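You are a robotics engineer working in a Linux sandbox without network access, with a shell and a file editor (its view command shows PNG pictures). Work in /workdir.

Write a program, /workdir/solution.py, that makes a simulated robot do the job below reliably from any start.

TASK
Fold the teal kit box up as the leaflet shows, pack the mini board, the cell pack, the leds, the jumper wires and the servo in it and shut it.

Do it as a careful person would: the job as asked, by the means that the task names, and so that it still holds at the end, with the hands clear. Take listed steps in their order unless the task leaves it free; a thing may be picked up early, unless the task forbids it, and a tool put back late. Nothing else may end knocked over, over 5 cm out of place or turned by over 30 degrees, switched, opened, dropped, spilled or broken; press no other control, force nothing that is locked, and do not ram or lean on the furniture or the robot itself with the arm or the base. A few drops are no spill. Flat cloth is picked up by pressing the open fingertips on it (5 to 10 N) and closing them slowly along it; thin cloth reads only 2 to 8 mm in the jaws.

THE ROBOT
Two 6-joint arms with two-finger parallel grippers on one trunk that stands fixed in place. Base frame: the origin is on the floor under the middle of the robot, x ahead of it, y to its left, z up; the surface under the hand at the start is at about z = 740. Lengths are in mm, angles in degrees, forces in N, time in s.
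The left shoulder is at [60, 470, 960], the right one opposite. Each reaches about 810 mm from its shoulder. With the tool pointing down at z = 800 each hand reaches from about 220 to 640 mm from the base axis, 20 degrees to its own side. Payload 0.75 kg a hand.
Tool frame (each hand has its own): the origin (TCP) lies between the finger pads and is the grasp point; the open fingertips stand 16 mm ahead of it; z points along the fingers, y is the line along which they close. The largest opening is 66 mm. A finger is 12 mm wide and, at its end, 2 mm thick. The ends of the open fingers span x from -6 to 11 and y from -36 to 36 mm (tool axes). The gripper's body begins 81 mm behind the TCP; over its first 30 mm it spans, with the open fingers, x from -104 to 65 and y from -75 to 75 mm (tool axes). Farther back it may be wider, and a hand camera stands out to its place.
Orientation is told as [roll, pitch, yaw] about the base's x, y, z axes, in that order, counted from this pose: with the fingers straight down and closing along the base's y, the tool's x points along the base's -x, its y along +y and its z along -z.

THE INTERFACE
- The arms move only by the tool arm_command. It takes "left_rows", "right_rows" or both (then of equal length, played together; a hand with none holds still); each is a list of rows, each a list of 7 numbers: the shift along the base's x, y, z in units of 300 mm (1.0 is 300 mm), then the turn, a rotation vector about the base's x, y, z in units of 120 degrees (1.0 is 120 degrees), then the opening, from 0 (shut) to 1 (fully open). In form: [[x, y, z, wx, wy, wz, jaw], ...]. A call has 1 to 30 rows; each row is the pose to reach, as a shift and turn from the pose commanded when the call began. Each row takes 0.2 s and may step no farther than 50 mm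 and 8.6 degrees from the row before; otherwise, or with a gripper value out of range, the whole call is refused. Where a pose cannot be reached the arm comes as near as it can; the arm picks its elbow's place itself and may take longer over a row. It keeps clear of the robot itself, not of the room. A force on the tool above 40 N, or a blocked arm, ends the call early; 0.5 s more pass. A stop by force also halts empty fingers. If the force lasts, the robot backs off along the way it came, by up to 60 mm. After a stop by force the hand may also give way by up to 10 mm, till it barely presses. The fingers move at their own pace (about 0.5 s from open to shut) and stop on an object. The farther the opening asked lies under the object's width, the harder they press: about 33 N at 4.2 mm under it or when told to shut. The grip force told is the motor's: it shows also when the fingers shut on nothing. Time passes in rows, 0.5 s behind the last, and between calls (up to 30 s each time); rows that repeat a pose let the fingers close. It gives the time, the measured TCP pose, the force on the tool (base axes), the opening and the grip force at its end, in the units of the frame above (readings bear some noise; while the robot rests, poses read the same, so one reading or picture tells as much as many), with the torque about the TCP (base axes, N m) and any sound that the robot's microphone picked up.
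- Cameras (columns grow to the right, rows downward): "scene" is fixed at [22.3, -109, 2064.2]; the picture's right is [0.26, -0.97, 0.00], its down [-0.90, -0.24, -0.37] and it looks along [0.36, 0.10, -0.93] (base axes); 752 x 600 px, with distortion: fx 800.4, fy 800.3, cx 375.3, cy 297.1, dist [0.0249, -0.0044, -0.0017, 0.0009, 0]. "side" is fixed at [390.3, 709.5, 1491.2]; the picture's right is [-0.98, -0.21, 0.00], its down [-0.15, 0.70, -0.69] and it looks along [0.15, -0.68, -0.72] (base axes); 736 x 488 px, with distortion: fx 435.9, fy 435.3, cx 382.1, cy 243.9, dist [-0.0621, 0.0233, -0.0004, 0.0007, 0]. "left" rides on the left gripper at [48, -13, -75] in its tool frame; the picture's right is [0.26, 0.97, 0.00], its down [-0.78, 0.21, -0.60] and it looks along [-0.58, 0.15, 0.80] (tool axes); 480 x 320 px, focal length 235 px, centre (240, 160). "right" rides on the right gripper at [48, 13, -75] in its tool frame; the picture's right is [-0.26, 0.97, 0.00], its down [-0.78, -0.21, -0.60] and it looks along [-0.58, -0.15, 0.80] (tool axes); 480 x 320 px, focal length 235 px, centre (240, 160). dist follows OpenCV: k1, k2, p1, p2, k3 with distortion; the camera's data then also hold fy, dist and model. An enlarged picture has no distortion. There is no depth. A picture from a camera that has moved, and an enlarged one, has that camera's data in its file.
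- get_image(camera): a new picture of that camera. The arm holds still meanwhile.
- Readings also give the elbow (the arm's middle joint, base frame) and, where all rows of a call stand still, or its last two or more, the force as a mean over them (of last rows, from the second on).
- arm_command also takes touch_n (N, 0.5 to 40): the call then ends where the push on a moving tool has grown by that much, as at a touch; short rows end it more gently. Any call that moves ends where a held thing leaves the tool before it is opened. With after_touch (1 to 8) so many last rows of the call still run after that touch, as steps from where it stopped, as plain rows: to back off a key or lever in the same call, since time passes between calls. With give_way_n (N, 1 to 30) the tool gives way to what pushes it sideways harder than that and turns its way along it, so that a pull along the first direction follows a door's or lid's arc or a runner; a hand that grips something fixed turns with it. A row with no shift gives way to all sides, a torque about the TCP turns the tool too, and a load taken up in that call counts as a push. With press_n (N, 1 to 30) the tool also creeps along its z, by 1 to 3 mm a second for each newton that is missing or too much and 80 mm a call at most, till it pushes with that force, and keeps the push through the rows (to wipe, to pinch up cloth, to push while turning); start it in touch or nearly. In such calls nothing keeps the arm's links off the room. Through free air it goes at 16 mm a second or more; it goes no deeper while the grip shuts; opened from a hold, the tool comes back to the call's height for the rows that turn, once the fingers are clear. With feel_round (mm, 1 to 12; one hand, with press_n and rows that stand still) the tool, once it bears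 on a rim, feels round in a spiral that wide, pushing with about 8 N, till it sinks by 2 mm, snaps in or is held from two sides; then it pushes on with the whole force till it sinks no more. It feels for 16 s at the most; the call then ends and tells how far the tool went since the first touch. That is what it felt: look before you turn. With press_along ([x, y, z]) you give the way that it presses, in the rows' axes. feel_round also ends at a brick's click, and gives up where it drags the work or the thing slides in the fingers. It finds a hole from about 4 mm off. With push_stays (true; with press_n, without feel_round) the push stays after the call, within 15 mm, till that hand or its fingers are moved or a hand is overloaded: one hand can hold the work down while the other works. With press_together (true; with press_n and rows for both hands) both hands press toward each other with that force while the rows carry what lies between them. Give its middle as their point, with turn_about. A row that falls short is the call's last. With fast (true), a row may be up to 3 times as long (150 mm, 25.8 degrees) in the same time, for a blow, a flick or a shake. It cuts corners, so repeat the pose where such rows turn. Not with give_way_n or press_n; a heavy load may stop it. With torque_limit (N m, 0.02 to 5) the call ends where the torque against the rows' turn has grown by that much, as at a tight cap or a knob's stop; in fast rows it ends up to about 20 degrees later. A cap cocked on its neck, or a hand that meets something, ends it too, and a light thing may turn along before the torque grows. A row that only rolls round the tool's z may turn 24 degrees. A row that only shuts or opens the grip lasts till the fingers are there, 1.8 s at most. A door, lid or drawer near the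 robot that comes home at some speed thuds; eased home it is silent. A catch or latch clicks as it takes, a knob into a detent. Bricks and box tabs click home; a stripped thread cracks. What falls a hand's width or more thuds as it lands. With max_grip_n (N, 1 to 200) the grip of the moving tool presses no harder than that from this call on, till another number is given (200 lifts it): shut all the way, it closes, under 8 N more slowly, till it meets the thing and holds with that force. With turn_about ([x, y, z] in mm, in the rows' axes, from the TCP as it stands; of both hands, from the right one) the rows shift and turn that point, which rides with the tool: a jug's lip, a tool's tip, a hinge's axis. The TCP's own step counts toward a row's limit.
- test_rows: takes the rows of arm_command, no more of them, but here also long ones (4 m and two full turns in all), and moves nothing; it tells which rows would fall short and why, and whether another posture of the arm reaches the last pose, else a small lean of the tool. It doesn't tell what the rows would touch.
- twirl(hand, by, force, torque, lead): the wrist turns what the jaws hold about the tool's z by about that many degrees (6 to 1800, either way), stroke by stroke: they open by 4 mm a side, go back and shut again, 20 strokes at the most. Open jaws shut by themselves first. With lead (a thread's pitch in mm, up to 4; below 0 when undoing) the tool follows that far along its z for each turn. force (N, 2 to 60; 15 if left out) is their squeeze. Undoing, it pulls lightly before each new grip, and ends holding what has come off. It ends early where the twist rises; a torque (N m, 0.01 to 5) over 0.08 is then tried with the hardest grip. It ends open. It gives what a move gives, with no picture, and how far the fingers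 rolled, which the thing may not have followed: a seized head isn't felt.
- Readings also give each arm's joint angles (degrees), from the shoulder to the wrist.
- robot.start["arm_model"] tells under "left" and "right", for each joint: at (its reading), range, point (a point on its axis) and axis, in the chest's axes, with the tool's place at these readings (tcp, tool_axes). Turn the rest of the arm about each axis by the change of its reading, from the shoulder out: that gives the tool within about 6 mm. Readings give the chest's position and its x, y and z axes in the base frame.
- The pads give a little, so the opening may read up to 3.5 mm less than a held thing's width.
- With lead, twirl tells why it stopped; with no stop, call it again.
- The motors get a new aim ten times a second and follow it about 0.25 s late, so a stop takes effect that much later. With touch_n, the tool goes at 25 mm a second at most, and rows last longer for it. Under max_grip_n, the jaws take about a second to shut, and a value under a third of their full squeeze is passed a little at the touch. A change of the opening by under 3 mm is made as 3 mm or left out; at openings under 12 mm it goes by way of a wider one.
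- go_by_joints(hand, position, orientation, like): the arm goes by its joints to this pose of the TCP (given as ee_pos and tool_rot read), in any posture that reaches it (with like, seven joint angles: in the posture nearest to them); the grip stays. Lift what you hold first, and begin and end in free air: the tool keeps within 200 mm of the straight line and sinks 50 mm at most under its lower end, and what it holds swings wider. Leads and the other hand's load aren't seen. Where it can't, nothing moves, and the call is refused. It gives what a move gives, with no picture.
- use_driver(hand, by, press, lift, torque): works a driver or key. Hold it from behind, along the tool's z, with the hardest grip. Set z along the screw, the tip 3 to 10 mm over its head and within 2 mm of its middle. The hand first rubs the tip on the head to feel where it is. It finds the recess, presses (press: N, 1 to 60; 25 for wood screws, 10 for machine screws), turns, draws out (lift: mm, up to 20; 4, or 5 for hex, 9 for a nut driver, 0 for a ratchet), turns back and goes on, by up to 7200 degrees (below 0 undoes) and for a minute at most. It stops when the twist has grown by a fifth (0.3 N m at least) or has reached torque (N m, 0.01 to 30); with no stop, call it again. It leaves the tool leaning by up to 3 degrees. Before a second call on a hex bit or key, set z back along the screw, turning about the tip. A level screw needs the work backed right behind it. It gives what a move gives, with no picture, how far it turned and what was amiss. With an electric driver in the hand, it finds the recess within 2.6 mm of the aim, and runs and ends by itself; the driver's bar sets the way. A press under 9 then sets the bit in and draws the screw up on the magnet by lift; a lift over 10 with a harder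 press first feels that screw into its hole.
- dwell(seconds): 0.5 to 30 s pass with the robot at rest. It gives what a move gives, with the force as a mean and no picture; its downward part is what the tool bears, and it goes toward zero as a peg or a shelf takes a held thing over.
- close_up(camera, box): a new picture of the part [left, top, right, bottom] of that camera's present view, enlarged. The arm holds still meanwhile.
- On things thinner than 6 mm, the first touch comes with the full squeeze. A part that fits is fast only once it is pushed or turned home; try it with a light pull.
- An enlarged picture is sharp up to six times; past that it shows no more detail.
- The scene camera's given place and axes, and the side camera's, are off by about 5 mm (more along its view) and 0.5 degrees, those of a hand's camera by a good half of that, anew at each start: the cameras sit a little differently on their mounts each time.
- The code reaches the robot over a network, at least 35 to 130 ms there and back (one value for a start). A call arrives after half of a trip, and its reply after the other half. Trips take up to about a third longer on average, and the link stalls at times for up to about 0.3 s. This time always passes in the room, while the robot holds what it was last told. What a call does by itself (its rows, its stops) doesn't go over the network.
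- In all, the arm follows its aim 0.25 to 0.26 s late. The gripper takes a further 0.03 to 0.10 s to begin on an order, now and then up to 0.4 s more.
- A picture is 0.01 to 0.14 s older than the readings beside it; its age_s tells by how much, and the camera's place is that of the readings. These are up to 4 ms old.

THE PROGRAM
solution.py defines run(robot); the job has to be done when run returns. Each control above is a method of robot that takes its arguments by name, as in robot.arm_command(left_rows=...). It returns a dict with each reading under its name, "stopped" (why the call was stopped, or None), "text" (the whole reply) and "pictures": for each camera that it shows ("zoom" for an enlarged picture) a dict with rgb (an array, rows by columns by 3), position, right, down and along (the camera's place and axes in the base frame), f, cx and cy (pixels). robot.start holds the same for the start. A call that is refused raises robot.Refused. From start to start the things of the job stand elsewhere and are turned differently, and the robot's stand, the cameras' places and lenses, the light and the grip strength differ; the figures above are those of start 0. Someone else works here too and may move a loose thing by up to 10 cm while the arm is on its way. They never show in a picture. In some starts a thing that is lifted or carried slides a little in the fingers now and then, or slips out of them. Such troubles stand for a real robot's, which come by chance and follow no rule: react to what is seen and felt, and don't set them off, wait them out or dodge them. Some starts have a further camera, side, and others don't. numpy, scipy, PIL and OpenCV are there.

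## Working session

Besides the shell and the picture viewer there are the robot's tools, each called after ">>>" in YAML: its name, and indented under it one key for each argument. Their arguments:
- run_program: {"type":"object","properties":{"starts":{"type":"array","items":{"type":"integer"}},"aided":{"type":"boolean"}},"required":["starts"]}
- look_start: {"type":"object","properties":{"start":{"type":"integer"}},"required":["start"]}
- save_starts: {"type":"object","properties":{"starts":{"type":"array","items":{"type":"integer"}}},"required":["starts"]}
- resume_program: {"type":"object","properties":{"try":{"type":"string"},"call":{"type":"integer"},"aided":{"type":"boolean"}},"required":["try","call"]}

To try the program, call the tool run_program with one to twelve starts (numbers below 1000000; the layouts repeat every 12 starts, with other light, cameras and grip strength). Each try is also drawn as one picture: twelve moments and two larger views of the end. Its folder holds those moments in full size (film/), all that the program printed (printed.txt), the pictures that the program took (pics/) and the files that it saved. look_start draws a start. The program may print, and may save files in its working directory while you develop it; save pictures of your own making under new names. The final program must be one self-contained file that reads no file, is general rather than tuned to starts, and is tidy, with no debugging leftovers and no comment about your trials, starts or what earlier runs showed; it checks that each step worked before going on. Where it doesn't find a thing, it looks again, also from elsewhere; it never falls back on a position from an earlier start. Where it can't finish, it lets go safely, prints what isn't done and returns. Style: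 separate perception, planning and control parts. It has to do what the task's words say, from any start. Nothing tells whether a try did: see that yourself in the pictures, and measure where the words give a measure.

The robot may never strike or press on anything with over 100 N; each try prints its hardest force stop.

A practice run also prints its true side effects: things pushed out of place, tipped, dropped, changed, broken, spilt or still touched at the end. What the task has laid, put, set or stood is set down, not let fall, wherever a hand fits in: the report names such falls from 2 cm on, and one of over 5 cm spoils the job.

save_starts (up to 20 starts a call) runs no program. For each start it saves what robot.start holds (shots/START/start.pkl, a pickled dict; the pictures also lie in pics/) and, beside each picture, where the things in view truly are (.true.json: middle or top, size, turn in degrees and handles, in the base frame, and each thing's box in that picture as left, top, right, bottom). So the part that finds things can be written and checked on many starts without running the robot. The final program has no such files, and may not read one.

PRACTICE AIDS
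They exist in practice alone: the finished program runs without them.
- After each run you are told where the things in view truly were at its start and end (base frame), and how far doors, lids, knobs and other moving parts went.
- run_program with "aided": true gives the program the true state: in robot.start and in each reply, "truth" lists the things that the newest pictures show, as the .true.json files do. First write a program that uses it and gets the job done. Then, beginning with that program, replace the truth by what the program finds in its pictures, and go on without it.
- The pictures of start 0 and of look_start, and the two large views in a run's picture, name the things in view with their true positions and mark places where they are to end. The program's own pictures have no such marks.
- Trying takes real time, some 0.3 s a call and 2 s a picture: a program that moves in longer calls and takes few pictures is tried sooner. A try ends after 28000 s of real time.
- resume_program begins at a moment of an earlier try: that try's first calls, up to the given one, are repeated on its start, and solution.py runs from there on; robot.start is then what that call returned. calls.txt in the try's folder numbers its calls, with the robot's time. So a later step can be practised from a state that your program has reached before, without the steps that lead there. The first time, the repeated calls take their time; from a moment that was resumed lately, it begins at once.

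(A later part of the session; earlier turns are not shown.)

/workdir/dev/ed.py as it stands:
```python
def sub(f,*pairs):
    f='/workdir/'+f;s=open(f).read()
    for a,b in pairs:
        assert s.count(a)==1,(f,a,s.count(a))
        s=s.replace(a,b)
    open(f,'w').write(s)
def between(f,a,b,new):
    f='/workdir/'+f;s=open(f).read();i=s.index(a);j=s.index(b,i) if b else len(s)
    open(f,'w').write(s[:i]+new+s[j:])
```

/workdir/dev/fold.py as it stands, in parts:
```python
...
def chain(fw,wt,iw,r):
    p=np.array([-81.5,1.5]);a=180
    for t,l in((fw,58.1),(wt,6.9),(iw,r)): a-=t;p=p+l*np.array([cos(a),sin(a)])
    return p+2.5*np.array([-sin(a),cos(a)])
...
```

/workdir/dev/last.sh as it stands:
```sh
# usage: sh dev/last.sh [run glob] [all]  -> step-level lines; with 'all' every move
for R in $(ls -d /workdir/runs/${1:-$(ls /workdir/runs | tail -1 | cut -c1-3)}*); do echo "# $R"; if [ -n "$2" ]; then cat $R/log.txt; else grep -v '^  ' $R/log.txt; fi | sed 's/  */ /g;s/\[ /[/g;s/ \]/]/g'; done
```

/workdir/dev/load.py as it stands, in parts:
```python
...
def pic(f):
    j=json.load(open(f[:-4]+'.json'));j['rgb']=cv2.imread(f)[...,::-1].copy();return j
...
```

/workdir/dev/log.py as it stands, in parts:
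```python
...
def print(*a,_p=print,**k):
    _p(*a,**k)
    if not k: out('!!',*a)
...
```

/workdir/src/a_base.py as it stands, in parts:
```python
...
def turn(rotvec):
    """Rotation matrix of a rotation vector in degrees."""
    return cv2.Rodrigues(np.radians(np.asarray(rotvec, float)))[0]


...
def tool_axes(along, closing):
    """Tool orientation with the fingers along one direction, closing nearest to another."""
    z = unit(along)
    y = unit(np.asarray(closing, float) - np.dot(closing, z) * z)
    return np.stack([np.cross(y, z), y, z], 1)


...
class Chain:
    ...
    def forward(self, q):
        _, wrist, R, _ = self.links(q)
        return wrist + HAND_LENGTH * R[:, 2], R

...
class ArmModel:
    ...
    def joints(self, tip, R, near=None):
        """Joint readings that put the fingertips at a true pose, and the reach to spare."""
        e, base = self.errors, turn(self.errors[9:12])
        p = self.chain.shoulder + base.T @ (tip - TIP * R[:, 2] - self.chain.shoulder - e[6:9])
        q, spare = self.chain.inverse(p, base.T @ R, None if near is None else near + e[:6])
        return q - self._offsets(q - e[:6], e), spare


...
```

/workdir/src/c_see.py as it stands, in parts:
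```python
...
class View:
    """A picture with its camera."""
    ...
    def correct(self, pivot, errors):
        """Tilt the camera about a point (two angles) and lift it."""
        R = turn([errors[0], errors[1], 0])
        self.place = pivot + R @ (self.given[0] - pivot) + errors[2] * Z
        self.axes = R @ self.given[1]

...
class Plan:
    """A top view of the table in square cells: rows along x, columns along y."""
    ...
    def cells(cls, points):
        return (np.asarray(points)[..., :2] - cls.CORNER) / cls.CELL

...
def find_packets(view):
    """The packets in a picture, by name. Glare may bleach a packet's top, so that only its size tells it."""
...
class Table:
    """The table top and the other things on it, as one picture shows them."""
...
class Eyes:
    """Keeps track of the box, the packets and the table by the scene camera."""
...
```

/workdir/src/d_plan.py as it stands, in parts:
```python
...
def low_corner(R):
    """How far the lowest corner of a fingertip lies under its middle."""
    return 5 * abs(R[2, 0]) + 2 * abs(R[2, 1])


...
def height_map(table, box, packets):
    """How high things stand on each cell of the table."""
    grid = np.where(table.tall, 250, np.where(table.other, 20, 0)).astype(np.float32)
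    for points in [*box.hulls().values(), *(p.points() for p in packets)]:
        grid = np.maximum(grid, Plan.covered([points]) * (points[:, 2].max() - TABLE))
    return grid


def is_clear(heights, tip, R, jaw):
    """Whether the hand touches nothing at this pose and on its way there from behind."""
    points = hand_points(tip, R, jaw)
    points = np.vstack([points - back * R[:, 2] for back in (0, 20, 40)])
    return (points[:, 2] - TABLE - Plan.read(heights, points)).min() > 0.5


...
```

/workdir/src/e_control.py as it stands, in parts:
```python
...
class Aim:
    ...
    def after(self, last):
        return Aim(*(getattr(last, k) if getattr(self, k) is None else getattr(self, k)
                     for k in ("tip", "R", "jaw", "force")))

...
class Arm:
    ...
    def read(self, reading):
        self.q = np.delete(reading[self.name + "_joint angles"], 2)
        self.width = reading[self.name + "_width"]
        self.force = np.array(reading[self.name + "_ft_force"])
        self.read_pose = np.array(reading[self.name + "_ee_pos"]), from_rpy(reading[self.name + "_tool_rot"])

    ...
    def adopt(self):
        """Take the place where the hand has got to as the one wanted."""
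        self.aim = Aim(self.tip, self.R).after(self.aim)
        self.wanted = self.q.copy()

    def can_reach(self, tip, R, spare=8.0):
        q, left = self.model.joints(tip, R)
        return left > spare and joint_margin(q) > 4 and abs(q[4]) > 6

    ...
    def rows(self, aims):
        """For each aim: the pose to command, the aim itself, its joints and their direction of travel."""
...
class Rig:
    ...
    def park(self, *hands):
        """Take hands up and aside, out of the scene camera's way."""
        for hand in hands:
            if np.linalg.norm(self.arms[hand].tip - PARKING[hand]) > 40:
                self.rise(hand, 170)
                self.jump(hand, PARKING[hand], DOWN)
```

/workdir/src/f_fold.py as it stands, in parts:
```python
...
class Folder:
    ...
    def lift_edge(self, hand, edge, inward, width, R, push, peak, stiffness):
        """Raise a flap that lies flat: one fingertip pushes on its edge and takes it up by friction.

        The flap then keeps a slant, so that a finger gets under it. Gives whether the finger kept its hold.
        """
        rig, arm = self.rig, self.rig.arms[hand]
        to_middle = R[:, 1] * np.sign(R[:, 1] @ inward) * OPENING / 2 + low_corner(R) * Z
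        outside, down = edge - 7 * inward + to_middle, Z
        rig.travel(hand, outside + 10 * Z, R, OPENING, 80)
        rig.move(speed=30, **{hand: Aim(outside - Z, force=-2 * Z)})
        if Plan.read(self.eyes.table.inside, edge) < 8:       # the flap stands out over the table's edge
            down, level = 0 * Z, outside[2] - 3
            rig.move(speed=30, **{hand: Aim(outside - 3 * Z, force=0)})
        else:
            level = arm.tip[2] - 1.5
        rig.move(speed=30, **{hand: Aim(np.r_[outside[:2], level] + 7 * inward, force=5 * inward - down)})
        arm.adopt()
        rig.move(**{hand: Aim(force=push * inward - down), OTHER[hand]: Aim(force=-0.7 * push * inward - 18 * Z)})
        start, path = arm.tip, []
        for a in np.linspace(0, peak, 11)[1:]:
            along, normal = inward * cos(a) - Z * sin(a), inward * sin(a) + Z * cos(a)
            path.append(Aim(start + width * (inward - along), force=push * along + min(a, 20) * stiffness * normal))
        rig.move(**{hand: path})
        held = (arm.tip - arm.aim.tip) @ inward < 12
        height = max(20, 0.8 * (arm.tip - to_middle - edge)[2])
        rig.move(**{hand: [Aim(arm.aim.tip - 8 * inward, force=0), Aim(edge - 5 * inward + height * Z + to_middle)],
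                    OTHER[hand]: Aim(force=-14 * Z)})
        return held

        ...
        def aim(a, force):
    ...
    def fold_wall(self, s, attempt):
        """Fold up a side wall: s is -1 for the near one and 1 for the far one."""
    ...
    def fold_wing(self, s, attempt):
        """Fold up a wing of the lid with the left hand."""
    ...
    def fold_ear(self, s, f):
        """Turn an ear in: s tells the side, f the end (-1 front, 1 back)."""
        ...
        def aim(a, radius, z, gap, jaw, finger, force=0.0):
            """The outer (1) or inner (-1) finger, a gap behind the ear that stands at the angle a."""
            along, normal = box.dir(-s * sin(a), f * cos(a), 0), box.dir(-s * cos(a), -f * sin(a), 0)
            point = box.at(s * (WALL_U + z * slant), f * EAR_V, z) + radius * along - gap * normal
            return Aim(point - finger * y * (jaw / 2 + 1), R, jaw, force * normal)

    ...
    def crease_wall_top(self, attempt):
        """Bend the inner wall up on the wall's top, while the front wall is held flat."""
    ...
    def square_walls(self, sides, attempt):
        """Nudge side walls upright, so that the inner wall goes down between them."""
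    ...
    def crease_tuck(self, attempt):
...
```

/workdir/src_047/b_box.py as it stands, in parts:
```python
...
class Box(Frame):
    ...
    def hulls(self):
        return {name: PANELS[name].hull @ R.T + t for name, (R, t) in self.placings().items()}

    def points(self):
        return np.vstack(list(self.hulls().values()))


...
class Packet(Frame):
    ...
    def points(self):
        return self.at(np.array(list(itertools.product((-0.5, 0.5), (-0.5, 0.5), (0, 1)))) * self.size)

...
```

```bash
cd /workdir; python3 - <<'E'
import sys; sys.path.insert(0,'dev')
from ed import *
sub('src/f_fold.py',("        if Plan.read(self.eyes.table.inside, edge) < 8:       # the flap stands out over the table's edge\n",
"        if Plan.read(self.eyes.table.inside, edge) < 8 or (arm.tip - outside)[2] < -4:      # over the table's edge\n"))
E
cat > dev/dry.py <<'E'
"""kinematic dry run of all steps round their stations"""
import glob,pickle,sys
for _f in sorted(glob.glob('/workdir/src/[a-y]*.py')): exec(compile(open(_f).read(),_f,'exec'))
class Fake:
    class Refused(Exception): pass
    start=pickle.load(open('/workdir/shots/1/start.pkl','rb'))
def send(s,rows):
    for h,p in rows.items():
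        a=s.arms[h]
        for r in p:
            if np.abs(r[2]-a.q).max()>30: s.warn.add('jump')
            s.spare=min(s.spare,a.model.joints(r[1].tip,r[1].R,r[2])[1]);a.q=r[2]
        a.told,a.aim,a.wanted,a.drag=p[-1];a.width=a.aim.jaw
    return 30
def jump(s,h,tip,R):
    a=s.arms[h];a.q,sp=a.model.joints(tip,R);assert sp>0;a.told=a.model.chain.forward(a.q);a.aim=Aim(force=0).after(a.aim);a.adopt()
Rig._send=send;Rig.jump=jump;Eyes.look=lambda s,*d:s.box
job=Job(Fake());f=job.folder;job.rig.warn=set();job.rig.spare=99
class T: inside=np.full(Plan.SHAPE,50.)
job.eyes.table=T
W={'near wall':85,'far wall':85};E={e:88 for e in EARS}
steps=[('near wall',{},'NW',lambda:f.fold_wall(-1,0)),('far wall',{},'FAR',lambda:f.fold_wall(1,0))]
steps+=[('front',W,e,lambda s=s:f.fold_ear(*s)) for e,s in EARS.items()]
steps+=[('front',W|E,'sq',lambda:f.square_walls([-1,1],0)),('front',W|E,'WT',lambda:f.crease_wall_top(0)),('front',W|E,'front',f.fold_front),('front',W|E,'secure',f.secure_front)]
steps+=[('near wing',{},'nwg',lambda:f.fold_wing(-1,0)),('lid',{},'fwg',lambda:f.fold_wing(1,0)),('lid',{},'TK',lambda:f.crease_tuck(0)),('lid',{},'BW',f.fold_back_wall),('lid',{'back wall':28},'shut',f.shut_lid)]
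d=float(sys.argv[1])
for st,folds,name,act in steps:
    x,y,yaw=(TRAY_STATIONS|LID_STATIONS)[st];o=[]
    extra=[(30,0,0)] if 'near' in st else []
    for dx,dy,da in [(0,0,0)]+[(d*cos(a),d*sin(a),w) for a in range(0,360,45) for w in(-3.5,3.5)]+extra:
        job.eyes.box=Box(x+dx,y+dy,yaw+da,folds);job.rig.warn=set();job.rig.spare=99
        try: job.rig.park(*HANDS);act()
        except Trouble as t: job.rig.warn.add(str(t)[4:9]+str(t)[-16:])
        if job.rig.warn: o.append((round(dx),round(dy),da,*job.rig.warn))
        if (dx,dy)==(0,0): sp=job.rig.spare
    print(name,'spare',round(sp),o)
E
time python3 dev/dry.py 14
```

```text
NW spare 50 []
FAR spare 9 []
near back ear spare 32 []
far back ear spare 71 []
near front ear spare 95 []
far front ear spare 53 []
sq spare 65 []
WT spare 61 []
front spare 76 []
secure spare 83 []
nwg spare 40 []
fwg spare 18 []
TK spare 59 []
BW spare 57 []
shut spare 40 []
real	0m31.869s
user	0m31.380s
sys	0m0.068s
```

>>> run_program:
  starts: [121,122,129,131]
  aided: true

```text
start 121: the program ran to its end; ended at 955 s after 602 calls; force stops 0; side effects: none; picture: runs/049_start121/film.png
truly, at the start (base frame, mm): teal kit box middle [393.0, 57.0, 741.0], turned 0.0 degrees; mini board middle [374.0, -249.0, 748.0], turned 89.0 degrees; teal kit box inside top [393.0, 58.0, 743.0], turned 0.0 degrees; cell pack middle [541.0, -192.0, 748.0], turned -86.0 degrees; leds middle [306.0, -263.0, 748.0], turned -120.0 degrees; jumper wires middle [489.0, -269.0, 748.0], turned -23.0 degrees; servo middle [565.0, -290.0, 749.0], turned 101.0 degrees; teal kit box left front ear middle [271.0, -50.0, 741.0], turned to -0.0 degrees (shut 90.0, open 0.0); teal kit box left side middle [272.0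, 58.0, 741.0], turned to 0.0 degrees (shut 90.0, open 0.0); teal kit box front wall middle [392.0, -54.0, 741.0], turned to -0.0 degrees (shut 90.0, open 0.0); teal kit box wall top middle [392.0, -86.0, 741.0], turned to -0.0 degrees (shut 90.0, open 0.0); teal kit box inner wall middle [391.0, -118.0, 741.0], turned to -0.0 degrees (shut 90.0, open 0.0); teal kit box left back ear middle [273.0, 165.0, 741.0], turned to 0.0 degrees (shut 90.0, open 0.0); teal kit box back wall middle [394.0, 168.0, 741.0], turned to -0.0 degrees (shut 90.0, open 0.0); teal kit box right front ear middle [512.0, -52.0, 741.0], turned to -0.0 degrees (shut 90.0, open 0.0); teal kit box right side middle [513.0, 56.0, 741.0], turned to -0.0 degrees (shut 90.0, open 0.0)
truly, at the end (base frame, mm): teal kit box middle [405.0, -125.0, 741.0], turned 1.0 degrees; mini board middle [364.0, -94.0, 751.0], turned 91.0 degrees; teal kit box inside top [405.0, -123.0, 743.0], turned 1.0 degrees; cell pack middle [452.0, -157.0, 751.0], turned 90.0 degrees; leds middle [405.0, -162.0, 751.0], turned -90.0 degrees; jumper wires middle [416.0, -91.0, 751.0], turned -89.0 degrees; servo middle [361.0, -163.0, 752.0], turned 90.0 degrees; green keycap middle [295.0, 542.0, 746.0], turned -88.0 degrees; white keycap middle [347.0, 543.0, 746.0], turned -96.0 degrees; purple keycap middle [295.0, 492.0, 746.0], turned -92.0 degrees; blue keycap middle [347.0, 493.0, 746.0], turned -94.0 degrees; pink keycap middle [399.0, 542.0, 746.0], turned -89.0 degrees; orange keycap middle [295.0, 443.0, 746.0], turned -87.0 degrees; red keycap middle [347.0, 443.0, 746.0], turned -90.0 degrees; yellow keycap middle [399.0, 493.0, 746.0], turned -83.0 degrees; keypad case middle [395.0, 663.0, 757.0], turned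 -90.0 degrees
truly, parts that move: teal kit box left front ear turns from 90 (shut) to 0 (open) degrees: -0 at the start, -76.5 to 165.1 on the way, 89.6 at the end; teal kit box left side turns from 90 (shut) to 0 (open) degrees: 0 at the start, 0 to 161.5 on the way, 89.6 at the end; teal kit box front wall turns from 90 (shut) to 0 (open) degrees: -0 at the start, -0 to 90.5 on the way, 89.6 at the end; teal kit box wall top turns from 90 (shut) to 0 (open) degrees: -0 at the start, -0.2 to 98.2 on the way, 88.7 at the end; teal kit box inner wall turns from 90 (shut) to 0 (open) degrees: -0 at the start, -0.9 to 109.1 on the way, 91.6 at the end; teal kit box left back ear turns from 90 (shut) to 0 (open) degrees: 0 at the start, -78.5 to 164.8 on the way, 89.6 at the end; teal kit box back wall turns from 90 (shut) to 0 (open) degrees: -0 at the start, -0.1 to 90.4 on the way, 87.9 at the end; teal kit box right front ear turns from 90 (shut) to 0 (open) degrees: -0 at the start, -76.7 to 168.1 on the way, 89.6 at the end

start 122: the program ran to its end; ended at 154 s after 132 calls; force stops 0; side effects: kit box is still touched; kit box flap is still touched; kit box left side is still touched; picture: runs/049_start122/film.png
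truly, at the start (base frame, mm): teal kit box middle [349.0, 37.0, 741.0], turned -27.0 degrees; mini board middle [294.0, -330.0, 748.0], turned -123.0 degrees; teal kit box inside top [349.0, 39.0, 743.0], turned -27.0 degrees; cell pack middle [311.0, -251.0, 748.0], turned 6.0 degrees; leds middle [389.0, -262.0, 748.0], turned -54.0 degrees; jumper wires middle [439.0, -334.0, 748.0], turned 14.0 degrees; servo middle [602.0, -218.0, 749.0], turned -34.0 degrees; teal kit box front wall middle [299.0, -62.0, 741.0], turned to -0.0 degrees (shut 90.0, open 0.0); teal kit box wall top middle [284.0, -91.0, 741.0], turned to -0.0 degrees (shut 90.0, open 0.0); teal kit box left front ear middle [193.0, -5.0, 741.0], turned to -0.0 degrees (shut 90.0, open 0.0); teal kit box left side middle [241.0, 91.0, 741.0], turned to 0.0 degrees (shut 90.0, open 0.0); teal kit box inner wall middle [270.0, -119.0, 741.0], turned to -0.0 degrees (shut 90.0, open 0.0); teal kit box right front ear middle [408.0, -113.0, 741.0], turned to -0.0 degrees (shut 90.0, open 0.0); teal kit box right side middle [456.0, -17.0, 741.0], turned to -0.0 degrees (shut 90.0, open 0.0); teal kit box back wall middle [398.0, 136.0, 741.0], turned to -0.0 degrees (shut 90.0, open 0.0); teal kit box left back ear middle [289.0, 187.0, 741.0], turned to 0.0 degrees (shut 90.0, open 0.0)
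truly, at the end (base frame, mm): teal kit box middle [218.0, -481.0, 979.0], turned 5.0 degrees; mini board middle [294.0, -330.0, 748.0], turned -123.0 degrees; teal kit box inside top [218.0, -479.0, 980.0], turned 5.0 degrees; cell pack middle [471.0, -256.0, 748.0], turned 1.0 degrees; leds middle [385.0, -262.0, 748.0], turned -179.0 degrees; jumper wires middle [439.0, -334.0, 748.0], turned 14.0 degrees; servo middle [602.0, -218.0, 749.0], turned -34.0 degrees; teal kit box right front ear middle [354.0, -565.0, 1004.0], turned to 0.1 degrees (shut 90.0, open 0.0); teal kit box front wall middle [237.0, -579.0, 1028.0], turned to 0.0 degrees (shut 90.0, open 0.0); teal kit box wall top middle [242.0, -607.0, 1042.0], turned to -0.0 degrees (shut 90.0, open 0.0); teal kit box right side middle [336.0, -470.0, 956.0], turned to 0.2 degrees (shut 90.0, open 0.0); teal kit box inner wall middle [248.0, -635.0, 1057.0], turned to -0.0 degrees (shut 90.0, open 0.0); teal kit box left front ear middle [134.0, -575.0, 1068.0], turned to 0.2 degrees (shut 90.0, open 0.0); teal kit box left side middle [115.0, -480.0, 1021.0], turned to 54.8 degrees (shut 90.0, open 0.0); teal kit box right back ear middle [317.0, -375.0, 909.0], turned to 0.2 degrees (shut 90.0, open 0.0); teal kit box back wall middle [199.0, -384.0, 931.0], turned to 0.8 degrees (shut 90.0, open 0.0)
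truly, parts that move: teal kit box front wall turns from 90 (shut) to 0 (open) degrees: -0 at the start, -0 to -0 on the way, 0 at the end; teal kit box wall top turns from 90 (shut) to 0 (open) degrees: -0 at the start, -0 to -0 on the way, -0 at the end; teal kit box left front ear turns from 90 (shut) to 0 (open) degrees: -0 at the start, -0 to 0.2 on the way, 0.2 at the end; teal kit box left side turns from 90 (shut) to 0 (open) degrees: 0 at the start, 0 to 55.8 on the way, 54.8 at the end; teal kit box inner wall turns from 90 (shut) to 0 (open) degrees: -0 at the start, -0 to -0 on the way, -0 at the end; teal kit box right front ear turns from 90 (shut) to 0 (open) degrees: -0 at the start, -0 to 0.1 on the way, 0.1 at the end; teal kit box right side turns from 90 (shut) to 0 (open) degrees: -0 at the start, -0 to 0.2 on the way, 0.2 at the end; teal kit box back wall turns from 90 (shut) to 0 (open) degrees: -0 at the start, -2.3 to 1.2 on the way, 0.8 at the end

start 129: the program ran to its end; ended at 971 s after 612 calls; force stops 0; side effects: none; picture: runs/049_start129/film.png
truly, at the start (base frame, mm): teal kit box middle [397.0, 6.0, 741.0], turned 20.0 degrees; mini board middle [438.0, -372.0, 748.0], turned -51.0 degrees; teal kit box inside top [396.0, 8.0, 743.0], turned 20.0 degrees; cell pack middle [437.0, -277.0, 748.0], turned -85.0 degrees; leds middle [303.0, -343.0, 748.0], turned 69.0 degrees; jumper wires middle [544.0, -239.0, 748.0], turned -45.0 degrees; servo middle [314.0, -211.0, 749.0], turned -50.0 degrees; teal kit box left side middle [283.0, -35.0, 741.0], turned to 0.0 degrees (shut 90.0, open 0.0); teal kit box left back ear middle [247.0, 66.0, 741.0], turned to 0.0 degrees (shut 90.0, open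 0.0); teal kit box left front ear middle [320.0, -136.0, 741.0], turned to -0.0 degrees (shut 90.0, open 0.0); teal kit box back wall middle [359.0, 110.0, 741.0], turned to -0.0 degrees (shut 90.0, open 0.0); teal kit box front wall middle [434.0, -98.0, 741.0], turned to -0.0 degrees (shut 90.0, open 0.0); teal kit box wall top middle [445.0, -129.0, 741.0], turned to -0.0 degrees (shut 90.0, open 0.0); teal kit box left lid wing middle [219.0, 175.0, 741.0], turned to 0.0 degrees (shut 90.0, open 0.0); teal kit box inner wall middle [456.0, -159.0, 741.0], turned to -0.0 degrees (shut 90.0, open 0.0); teal kit box lid middle [323.0, 209.0, 741.0], turned to -0.0 degrees (shut 90.0, open 0.0)
truly, at the end (base frame, mm): teal kit box middle [396.0, -130.0, 741.0], turned 0.0 degrees; mini board middle [360.0, -99.0, 751.0], turned -90.0 degrees; teal kit box inside top [396.0, -129.0, 743.0], turned 0.0 degrees; cell pack middle [443.0, -162.0, 751.0], turned -90.0 degrees; leds middle [402.0, -167.0, 751.0], turned 90.0 degrees; jumper wires middle [411.0, -100.0, 751.0], turned -90.0 degrees; servo middle [356.0, -170.0, 752.0], turned -90.0 degrees; green keycap middle [345.0, 492.0, 746.0], turned -88.0 degrees; white keycap middle [397.0, 493.0, 746.0], turned -96.0 degrees; purple keycap middle [345.0, 442.0, 746.0], turned -92.0 degrees; keypad case middle [445.0, 613.0, 757.0], turned -90.0 degrees; blue keycap middle [397.0, 443.0, 746.0], turned -94.0 degrees; pink keycap middle [449.0, 492.0, 746.0], turned -89.0 degrees; orange keycap middle [345.0, 393.0, 746.0], turned -87.0 degrees; yellow keycap middle [449.0, 443.0, 746.0], turned -83.0 degrees; red keycap middle [397.0, 393.0, 746.0], turned -90.0 degrees
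truly, parts that move: teal kit box left side turns from 90 (shut) to 0 (open) degrees: 0 at the start, 0 to 161.6 on the way, 89.6 at the end; teal kit box left back ear turns from 90 (shut) to 0 (open) degrees: 0 at the start, -78.8 to 169.7 on the way, 91.1 at the end; teal kit box left front ear turns from 90 (shut) to 0 (open) degrees: -0 at the start, -77.9 to 165.5 on the way, 89.6 at the end; teal kit box back wall turns from 90 (shut) to 0 (open) degrees: -0 at the start, -0.1 to 90.4 on the way, 88.1 at the end; teal kit box front wall turns from 90 (shut) to 0 (open) degrees: -0 at the start, -0 to 90.4 on the way, 89.5 at the end; teal kit box wall top turns from 90 (shut) to 0 (open) degrees: -0 at the start, -0.4 to 98.2 on the way, 88 at the end; teal kit box left lid wing turns from 90 (shut) to 0 (open) degrees: 0 at the start, 0 to 172 on the way, 88.3 at the end; teal kit box inner wall turns from 90 (shut) to 0 (open) degrees: -0 at the start, -0 to 109.1 on the way, 91.3 at the end

start 131: the program ran to its end; ended at 944 s after 611 calls; force stops 0; side effects: none; picture: runs/049_start131/film.png
truly, at the start (base frame, mm): teal kit box middle [472.0, 147.0, 741.0], turned -18.0 degrees; mini board middle [519.0, -233.0, 748.0], turned 2.0 degrees; teal kit box inside top [473.0, 148.0, 743.0], turned -18.0 degrees; cell pack middle [499.0, -135.0, 748.0], turned 92.0 degrees; leds middle [392.0, -205.0, 748.0], turned 14.0 degrees; jumper wires middle [671.0, -125.0, 748.0], turned 53.0 degrees; servo middle [617.0, -213.0, 749.0], turned 166.0 degrees; teal kit box left front ear middle [324.0, 83.0, 741.0], turned to -0.0 degrees (shut 90.0, open 0.0); teal kit box front wall middle [437.0, 42.0, 741.0], turned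 to -0.0 degrees (shut 90.0, open 0.0); teal kit box wall top middle [427.0, 11.0, 741.0], turned to -0.0 degrees (shut 90.0, open 0.0); teal kit box left side middle [358.0, 185.0, 741.0], turned to 0.0 degrees (shut 90.0, open 0.0); teal kit box inner wall middle [417.0, -19.0, 741.0], turned to -0.0 degrees (shut 90.0, open 0.0); teal kit box left back ear middle [392.0, 287.0, 741.0], turned to 0.0 degrees (shut 90.0, open 0.0); teal kit box right front ear middle [553.0, 7.0, 741.0], turned to -0.0 degrees (shut 90.0, open 0.0); teal kit box back wall middle [508.0, 252.0, 741.0], turned to -0.0 degrees (shut 90.0, open 0.0); teal kit box right side middle [587.0, 109.0, 741.0], turned to -0.0 degrees (shut 90.0, open 0.0)
truly, at the end (base frame, mm): teal kit box middle [396.0, -125.0, 741.0], turned 0.0 degrees; mini board middle [359.0, -90.0, 751.0], turned 91.0 degrees; teal kit box inside top [396.0, -123.0, 743.0], turned 0.0 degrees; cell pack middle [441.0, -154.0, 751.0], turned -90.0 degrees; leds middle [401.0, -157.0, 751.0], turned 89.0 degrees; jumper wires middle [671.0, -125.0, 748.0], turned 53.0 degrees; servo middle [353.0, -161.0, 752.0], turned 92.0 degrees; purple keycap middle [395.0, 542.0, 746.0], turned -92.0 degrees; green keycap middle [395.0, 592.0, 746.0], turned -88.0 degrees; orange keycap middle [395.0, 492.0, 746.0], turned -87.0 degrees; blue keycap middle [447.0, 542.0, 746.0], turned -94.0 degrees; white keycap middle [447.0, 592.0, 746.0], turned -96.0 degrees; red keycap middle [447.0, 492.0, 746.0], turned -90.0 degrees; yellow keycap middle [499.0, 542.0, 746.0], turned -83.0 degrees; pink keycap middle [499.0, 592.0, 746.0], turned -89.0 degrees; keypad case middle [495.0, 712.0, 757.0], turned -90.0 degrees
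truly, parts that move: teal kit box left front ear turns from 90 (shut) to 0 (open) degrees: -0 at the start, -78.4 to 170.4 on the way, 89.6 at the end; teal kit box front wall turns from 90 (shut) to 0 (open) degrees: -0 at the start, -0 to 90.4 on the way, 89.5 at the end; teal kit box wall top turns from 90 (shut) to 0 (open) degrees: -0 at the start, -0.2 to 97.6 on the way, 88.5 at the end; teal kit box left side turns from 90 (shut) to 0 (open) degrees: 0 at the start, 0 to 161.7 on the way, 89.5 at the end; teal kit box inner wall turns from 90 (shut) to 0 (open) degrees: -0 at the start, -1.1 to 109.4 on the way, 90.8 at the end; teal kit box left back ear turns from 90 (shut) to 0 (open) degrees: 0 at the start, -78.8 to 169 on the way, 89.3 at the end; teal kit box right front ear turns from 90 (shut) to 0 (open) degrees: -0 at the start, -78.8 to 170.5 on the way, 89.6 at the end; teal kit box back wall turns from 90 (shut) to 0 (open) degrees: -0 at the start, -0.1 to 28.8 on the way, 27.9 at the end
pack the jumper wires: the right hand cannot reach [ 680. -125.  756.]
pack the jumper wires: the right hand cannot reach [ 680. -125.  756.]
pack the jumper wires: the right hand cannot reach [ 680. -125.  756.]
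pack the jumper wires: the right hand cannot reach [ 680. -125.  756.]
pack the jumper wires: the right hand cannot reach [ 680. -125.  756.]
pack the jumper wires: the right hand cannot reach [ 680. -125.  756.]
```

```bash
cd /workdir; sh dev/last.sh 049_start122 all | grep -v "calibrate" | awk '/cal dz|stations/{print} /== .* fold the near wall/{p=1} p' | cut -c1-190; sh dev/last.sh 049_start1[23][19] | grep -E "^(#|cal|stat|!!|ERR|DONE)" | cut -c1-200 | uniq
```

```text
cal dz [np.float64(0.6)] [np.float64(0.0)] 10 763 0.44 [-0.8 -1. 0.5 1.4 -1.2 -0.4 -2.2 -3.9 0.2 0.2 0.4 0.2 -2.7 4.4 4.3 -0.1 -0.1 -0. -0.1 0.5] 2
cal dz [np.float64(-2.8)] [np.float64(-0.3)] 10 1221 0.55 [0.4 -1.1 1. 0.5 0.2 -1.5 12.8 -2.3 -1.4 -0.3 0.4 0.1 4.4 -3.3 2.2 -0. -0.3 0. -0.3 0.4] 2
stations [(430, 12), (390, 9), (390, 7), (400, -138), (400, -138)] cam [0.1 -0.1 5.6] off [1.3 1.1 0.2] found 5 edge [np.float64(200.0), np.float64(200.0)]
# /workdir/runs/049_start121
cal dz [np.float64(-1.6)] [np.float64(-0.2)] 10 1089 0.25 [0.9 -0.1 0.7 -1.8 0.3 -0.6 11.9 9.3 -0.1 0. -0.2 -0.2 -2.2 -0.4 -0.7 -0.2 0.2 0. -0.2 0.] 2
cal dz [np.float64(-1.3)] [np.float64(-0.2)] 10 1296 0.23 [0.4 -0.2 -0.5 -3.5 0.9 2.6 4.4 17.9 1.4 -0.6 0. 0.1 0.8 3.9 -8.4 -0. -0.4 0. 0.1 0.4] 2
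stations [(433, 29), (393, 26), (393, 24), (403, -121), (403, -121)] cam [-0.3 -0. -4.7] off [5.2 9. -0.9] found 5 edge [np.float64(200.0), np.float64(200.0)]
DONE 602 sim 955 real 553 {'nfe': 90, 'NW': 90, 'FW': 90, 'WT': 89, 'IW': 92, 'nbe': 90, 'BW': 88, 'ffe': 90, 'FAR': 89, 'LID': 94, 'nwg': 88, 'fbe': 90, 'fwg': 89, 'TK': 84}
# /workdir/runs/049_start129
cal dz [np.float64(1.4)] [np.float64(0.1)] 10 978 0.21 [-0.6 -0.1 -0.1 3.2 -2.3 1.6 1.9 5. 0.5 -0.6 0.5 0.1 -1.2 1.6 0.6 0.2 -0.1 -0.1 -0.2 -0.2] 2
cal dz [np.float64(-2.1)] [np.float64(-0.2)] 10 954 0.2 [-0.3 -0.9 0.2 -1. -0.2 0.3 2. 6.7 -0.4 -0.3 0.4 -0.1 0.5 -1.4 1.3 0.1 -0.5 0. -0.1 0.3] 2
stations [(427, 21), (387, 18), (387, 16), (409, -129), (397, -129)] cam [0. -0. -2.9] off [7.7 -0.6 -0.5] found 5 edge [np.float64(252.0), np.float64(252.0)]
DONE 612 sim 971 real 552 {'NW': 90, 'nbe': 91, 'nfe': 90, 'BW': 88, 'FW': 90, 'WT': 88, 'nwg': 88, 'IW': 91, 'LID': 94, 'fbe': 90, 'FAR': 89, 'fwg': 89, 'ffe': 90, 'TK': 86}
# /workdir/runs/049_start131
cal dz [np.float64(-0.4)] [np.float64(-0.0)] 10 935 0.26 [-0.5 -0.3 -0.1 0.6 -0.1 1.5 5.4 -2.5 -1.5 -0.3 -0.1 0.1 -0.2 3. -2.9 0.1 -0.1 -0.1 -0.1 0.6] 2
cal dz [np.float64(-1.4)] [np.float64(-0.2)] 10 1505 0.21 [0.9 0.4 0.3 -4.2 -1.9 -4.2 1.3 4.5 -0.4 0.2 -0.5 0.2 -0.7 -0.4 5.1 -0.1 0.2 -0.2 0.1 -0.2] 2
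stations [(428, 16), (388, 13), (388, 11), (398, -134), (398, -134)] cam [-0.1 -0.1 1.8] off [8.2 0.4 -0.4] found 5 edge [np.float64(300.0), np.float64(300.0)]
!! pack the jumper wires: the right hand cannot reach [680. -125. 756.]
ERR Trouble('could not pack the jumper wires') take:91 < take:74 < work:85 < go:93
```

```bash
cd /workdir; sh dev/last.sh 049_start122 all | tail -42 | cut -c1-170; python3 dev/lay.py 2>/dev/null | head -30
```

```text
 76 carry:74 R 242,-207,36 e -2,-1,-3 F -3,-4,1 w31.0 | 
 77 set_down:88 R 243,-207,12 e -1,-1,-3 F 0,1,1 w31.0 | 
 78 set_down:90 R 245,-205,7 e -0,-0,2 F -5,-6,8 w31.0 | 
 79 set_down:91 R 245,-205,3 e -1,-0,-2 F -5,-5,2 | 
 80 set_down:92 R 244,-207,64 e -1,-2,-3 F -1,-0,-3 | 
 81 take:98 R 244,-206,166 e -1,-1,-4 F 1,1,-3 | 
 83 look [350.3 37.5] -26.8 q0.85 err [1. -0.6 -0.] 
== 85 put the leds aside (sim 98 real 62)
 86 hover:34 R 181,-257,57 e -2,-3,-3 F 0,1,2 | 
 hand sees leds [2. -1.1] -1 [48. 34. 17.]
 88 carry:69 R 172,-250,3 e -1,-2,-2 F 0,-0,1 | 
 89 carry:70 R 174,-248,5 e -0,-2,-2 F -2,-5,2 | 
 90 carry:71 R 174,-247,5 e 0,-1,-1 F -2,-3,2 w32.4 | 
 91 carry:74 R 168,-254,37 e -1,-2,-2 F 4,4,-3 w32.3 | 
 92 set_down:88 R 168,-254,13 e -1,-2,-2 F 1,1,1 w32.3 | 
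 93 set_down:90 R 170,-250,7 e -0,1,2 F -4,-7,14 w32.4 | 
 94 set_down:91 R 171,-250,3 e 0,1,-2 F -2,-3,2 | 
 95 set_down:92 R 168,-253,64 e -1,-1,-3 F -1,-1,-3 | 
 96 take:98 R 168,-254,168 e -1,-1,-2 F 0,-1,-3 | 
 98 look [350.3 37.5] -26.8 q0.85 err [1. -0.6 -0.] 
== 100 move the box for the near wall (sim 121 real 74)
 101 press:24 L -1,199,95 e -1,-1,-5 F -6,-0,1 | 
 102 look [350.3 37.5] -26.8 q0.82 err [1. -0.6 -0.] 
 103 press:28 L -0,198,11 e -0,-2,-4 F 0,-1,2 | 
 104 press:29 L -0,198,4 e -0,-2,2 F -2,1,19 | 
 105 press:24 R -0,-83,98 e -0,-1,-2 F 1,-6,0 | 
 106 look [350.5 37.2] -26.8 q0.83 err [0.2 0.1 -0.1] 
 107 press:28 R -0,-84,15 e -0,-2,-0 F 1,2,2 | 
 108 press:29 R -0,-85,5 e -0,-2,2 F -0,-10,21 | 
 109 look [350.5 37.2] -26.8 q0.83 err [0.2 0.1 -0.1] 
 110 drag:73 L -10,186,5 e -3,-4,0 F 6,2,6 R 118,-61,3 e -3,1,-2 F -6,-4,11 | box(380,19,1 y-15 t0) 
 111 drag:78 L -11,186,4 e -7,-10,-1 F -8,0,19 R 118,-62,3 e -6,1,-2 F -6,-3,8 | 
 112 drag:78 L -9,186,4 e -10,-15,-1 F -9,-1,20 R 121,-61,3 e -6,2,-2 F -7,-1,8 | box(382,18,1 y-15 t0) 
 115 look [384.2 18.9] -14.6 q0.85 err [0.8 -0.2 0.2] 
 116 drag:73 L -10,190,4 e -1,0,0 F 5,2,9 R 127,-51,3 e -4,1,0 F -10,-12,15 | box(426,15,0 y-2 t0) 
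 117 drag:78 L -9,190,4 e -2,0,0 F -5,7,16 R 129,-50,2 e -8,3,-0 F -10,-11,14 | box(428,15,0 y-1 t0) 
 118 drag:78 L -9,190,4 e -3,-0,0 F -5,7,19 R 130,-50,2 e -10,5,-1 F -10,-7,13 | 
 119 look [430.9 15.1] -1.0 q0.88 err [0.6 0.1 -0.2] 
 120 drag:83 L -13,190,90 e -2,1,-4 F -0,0,-3 R 66,-79,86 e -1,-2,-6 F -0,-0,-4 | box(429,13,78 y-2 t6) BW=-2 
 121 take:98 L -12,190,166 e -1,1,-4 F 0,-0,-3 | 
 123 take:98 R 68,-77,162 e 0,-1,-8 F -0,-0,-5 | box(431,14,154 y-2 t7) 
ERR Trouble('the box does not look as it should') look:430 < look:50 < take:99 < take:74 < work:85 < go:93
```

View /workdir/runs/049_start122/film.png

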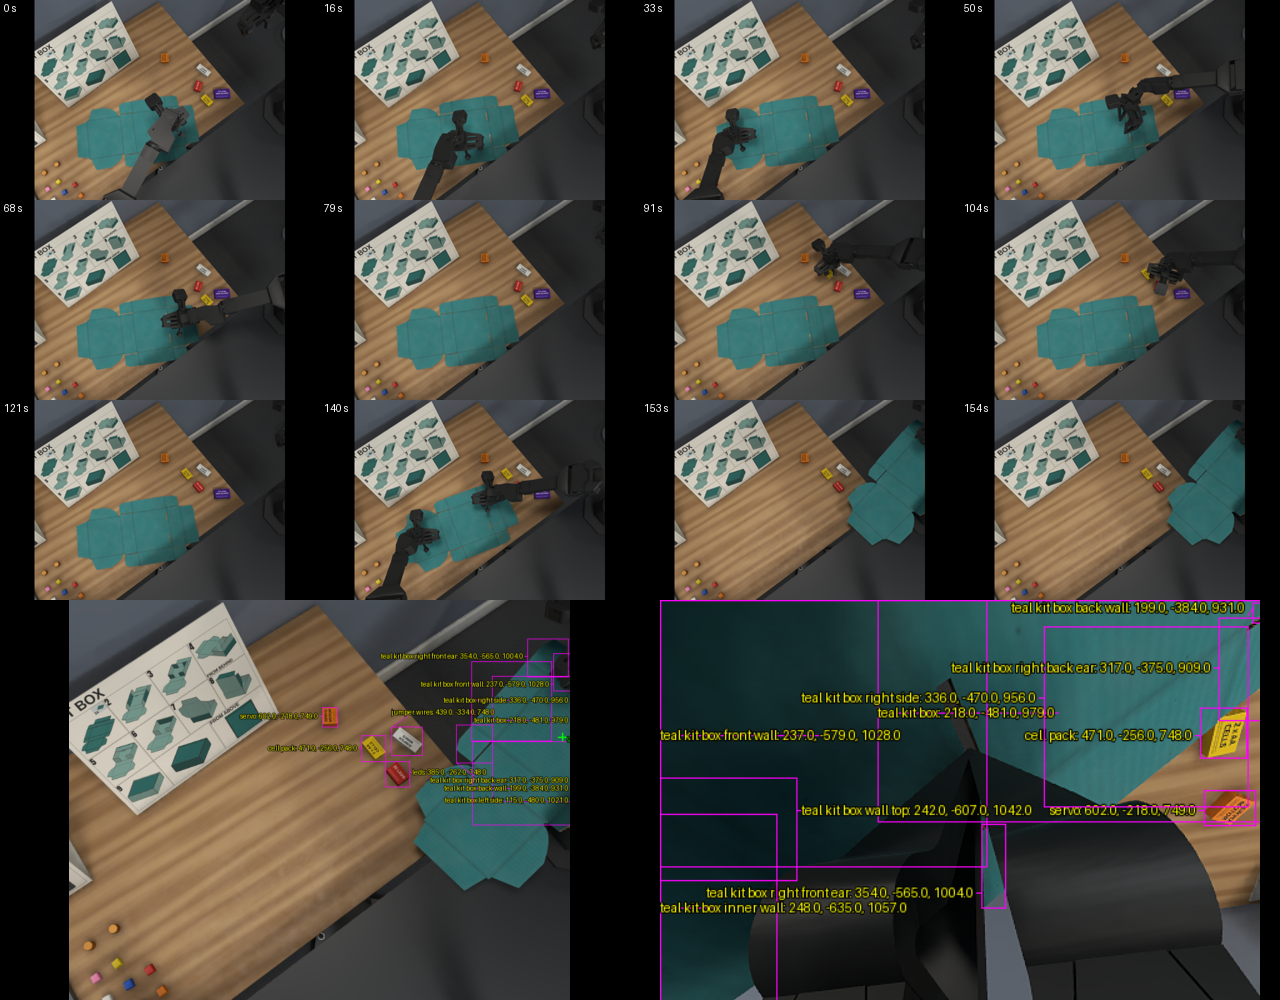

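```bash
cd /workdir; cat dev/load.py; ls runs/049_start131/pics | tail -12; cat > /tmp/t.py <<'E'
import sys; sys.path.insert(0,'/workdir/dev')
from load import *
K=pickle.load(open('/workdir/runs/049_start131/kept.pkl','rb'));K=K[max(K)]
f=sorted(glob.glob('/workdir/runs/049_start131/pics/*_scene.png'))[-1]
v=View(pic(f));v.correct(np.array([400,0,TABLE]),K['errors']);box=Box(*K['box']);P=find_packets(v);print({n:(p.origin[:2].round(),round(p.yaw)) for n,p in P.items()})
T=Table(v,[*box.hulls().values(),*(p.points() for p in P.values())])
p=P['jumper wires'];H=height_map(T,box,[q for q in P.values() if q is not p])
arm=Arm('right',pickle.load(open('/workdir/shots/1/start.pkl','rb')));arm.model.errors=K['arms']['right'][0]
for flip in(1,-1):
  for tilt in range(-54,55,6):
    R=turn(flip*p.R[:,1]*tilt)@tool_axes(-Z,flip*p.R[:,1]);tip=p.origin+(5+low_corner(R))*Z+4*R[:,2]*[1,1,0]
    q,sp=arm.model.joints(tip,R)
    if sp>-10: print(flip,tilt,q.round(),round(sp),arm.can_reach(tip,R),arm.can_reach(tip+30*Z,R),is_clear(H,tip,R,54),is_clear(H,tip,R,42))
im=np.dstack([T.top*80,T.other*255,T.tall*255]).astype(np.uint8);c=Plan.cells(p.origin).astype(int);im[c[0]-2:c[0]+2,c[1]-2:c[1]+2]=255
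cv2.imwrite('/tmp/a.png',np.hstack([cv2.resize(im[::-1,::-1],(740,440)),cv2.resize(v.rgb[...,::-1],(552,440))]))
E
python3 /tmp/t.py
```

```text
import glob,pickle,json,time,os,sys
for _f in sorted(glob.glob('/workdir/src/[a-y]*.py')): exec(compile(open(_f).read(),_f,'exec'))
np.set_printoptions(precision=1,suppress=True,linewidth=200)
def pic(f):
    j=json.load(open(f[:-4]+'.json'));j['rgb']=cv2.imread(f)[...,::-1].copy();return j
def overlay(view,box,k=1):
    im=view.rgb.copy();im[np.isnan(view.card)]//=3
    px=np.stack(np.meshgrid(np.arange(im.shape[1]),np.arange(im.shape[0])),-1)
    m=cast(view.place,view.rays(px),box.placings())[1].reshape(im.shape[:2]).astype(np.uint8)
    im[cv2.morphologyEx(m,cv2.MORPH_GRADIENT,np.ones((2,2)))>0]=(255,0,255);return im
655_zoom.json
655_zoom.png
656_scene.json
656_scene.png
657_zoom.json
657_zoom.png
658_zoom.json
658_zoom.png
659_scene.json
659_scene.png
660_zoom.json
660_zoom.png
{'leds': (array([ 410., -158.]), 88), 'cell pack': (array([ 451., -155.]), 89), 'jumper wires': (array([ 681., -125.]), 53), 'servo': (array([ 362., -161.]), 90), 'mini board': (array([369., -91.]), 91)}
1 -54 [ 20.  66.  55.  74.  29. -84.] 43 True True True True
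1 -48 [ 21.  66.  50.  54.  32. -64.] 34 False True True True
1 -42 [ 22.  68.  42.  39.  39. -48.] 22 False True True True
1 -36 [ 23.  73.  30.  27.  49. -37.] 8 False False True True
1 -30 [ 24.  81.  11.  20.  64. -29.] -7 False False True True
-1 30 [ 24.  81.  11.  20.  64. 151.] -7 False False True True
-1 36 [ 23.  73.  30.  27.  49. 143.] 8 False False True True
-1 42 [ 22.  68.  42.  39.  39. 132.] 22 False True True True
-1 48 [ 21.  66.  50.  54.  32. 116.] 34 False True False False
-1 54 [20. 66. 55. 74. 29. 96.] 43 True True False False
```

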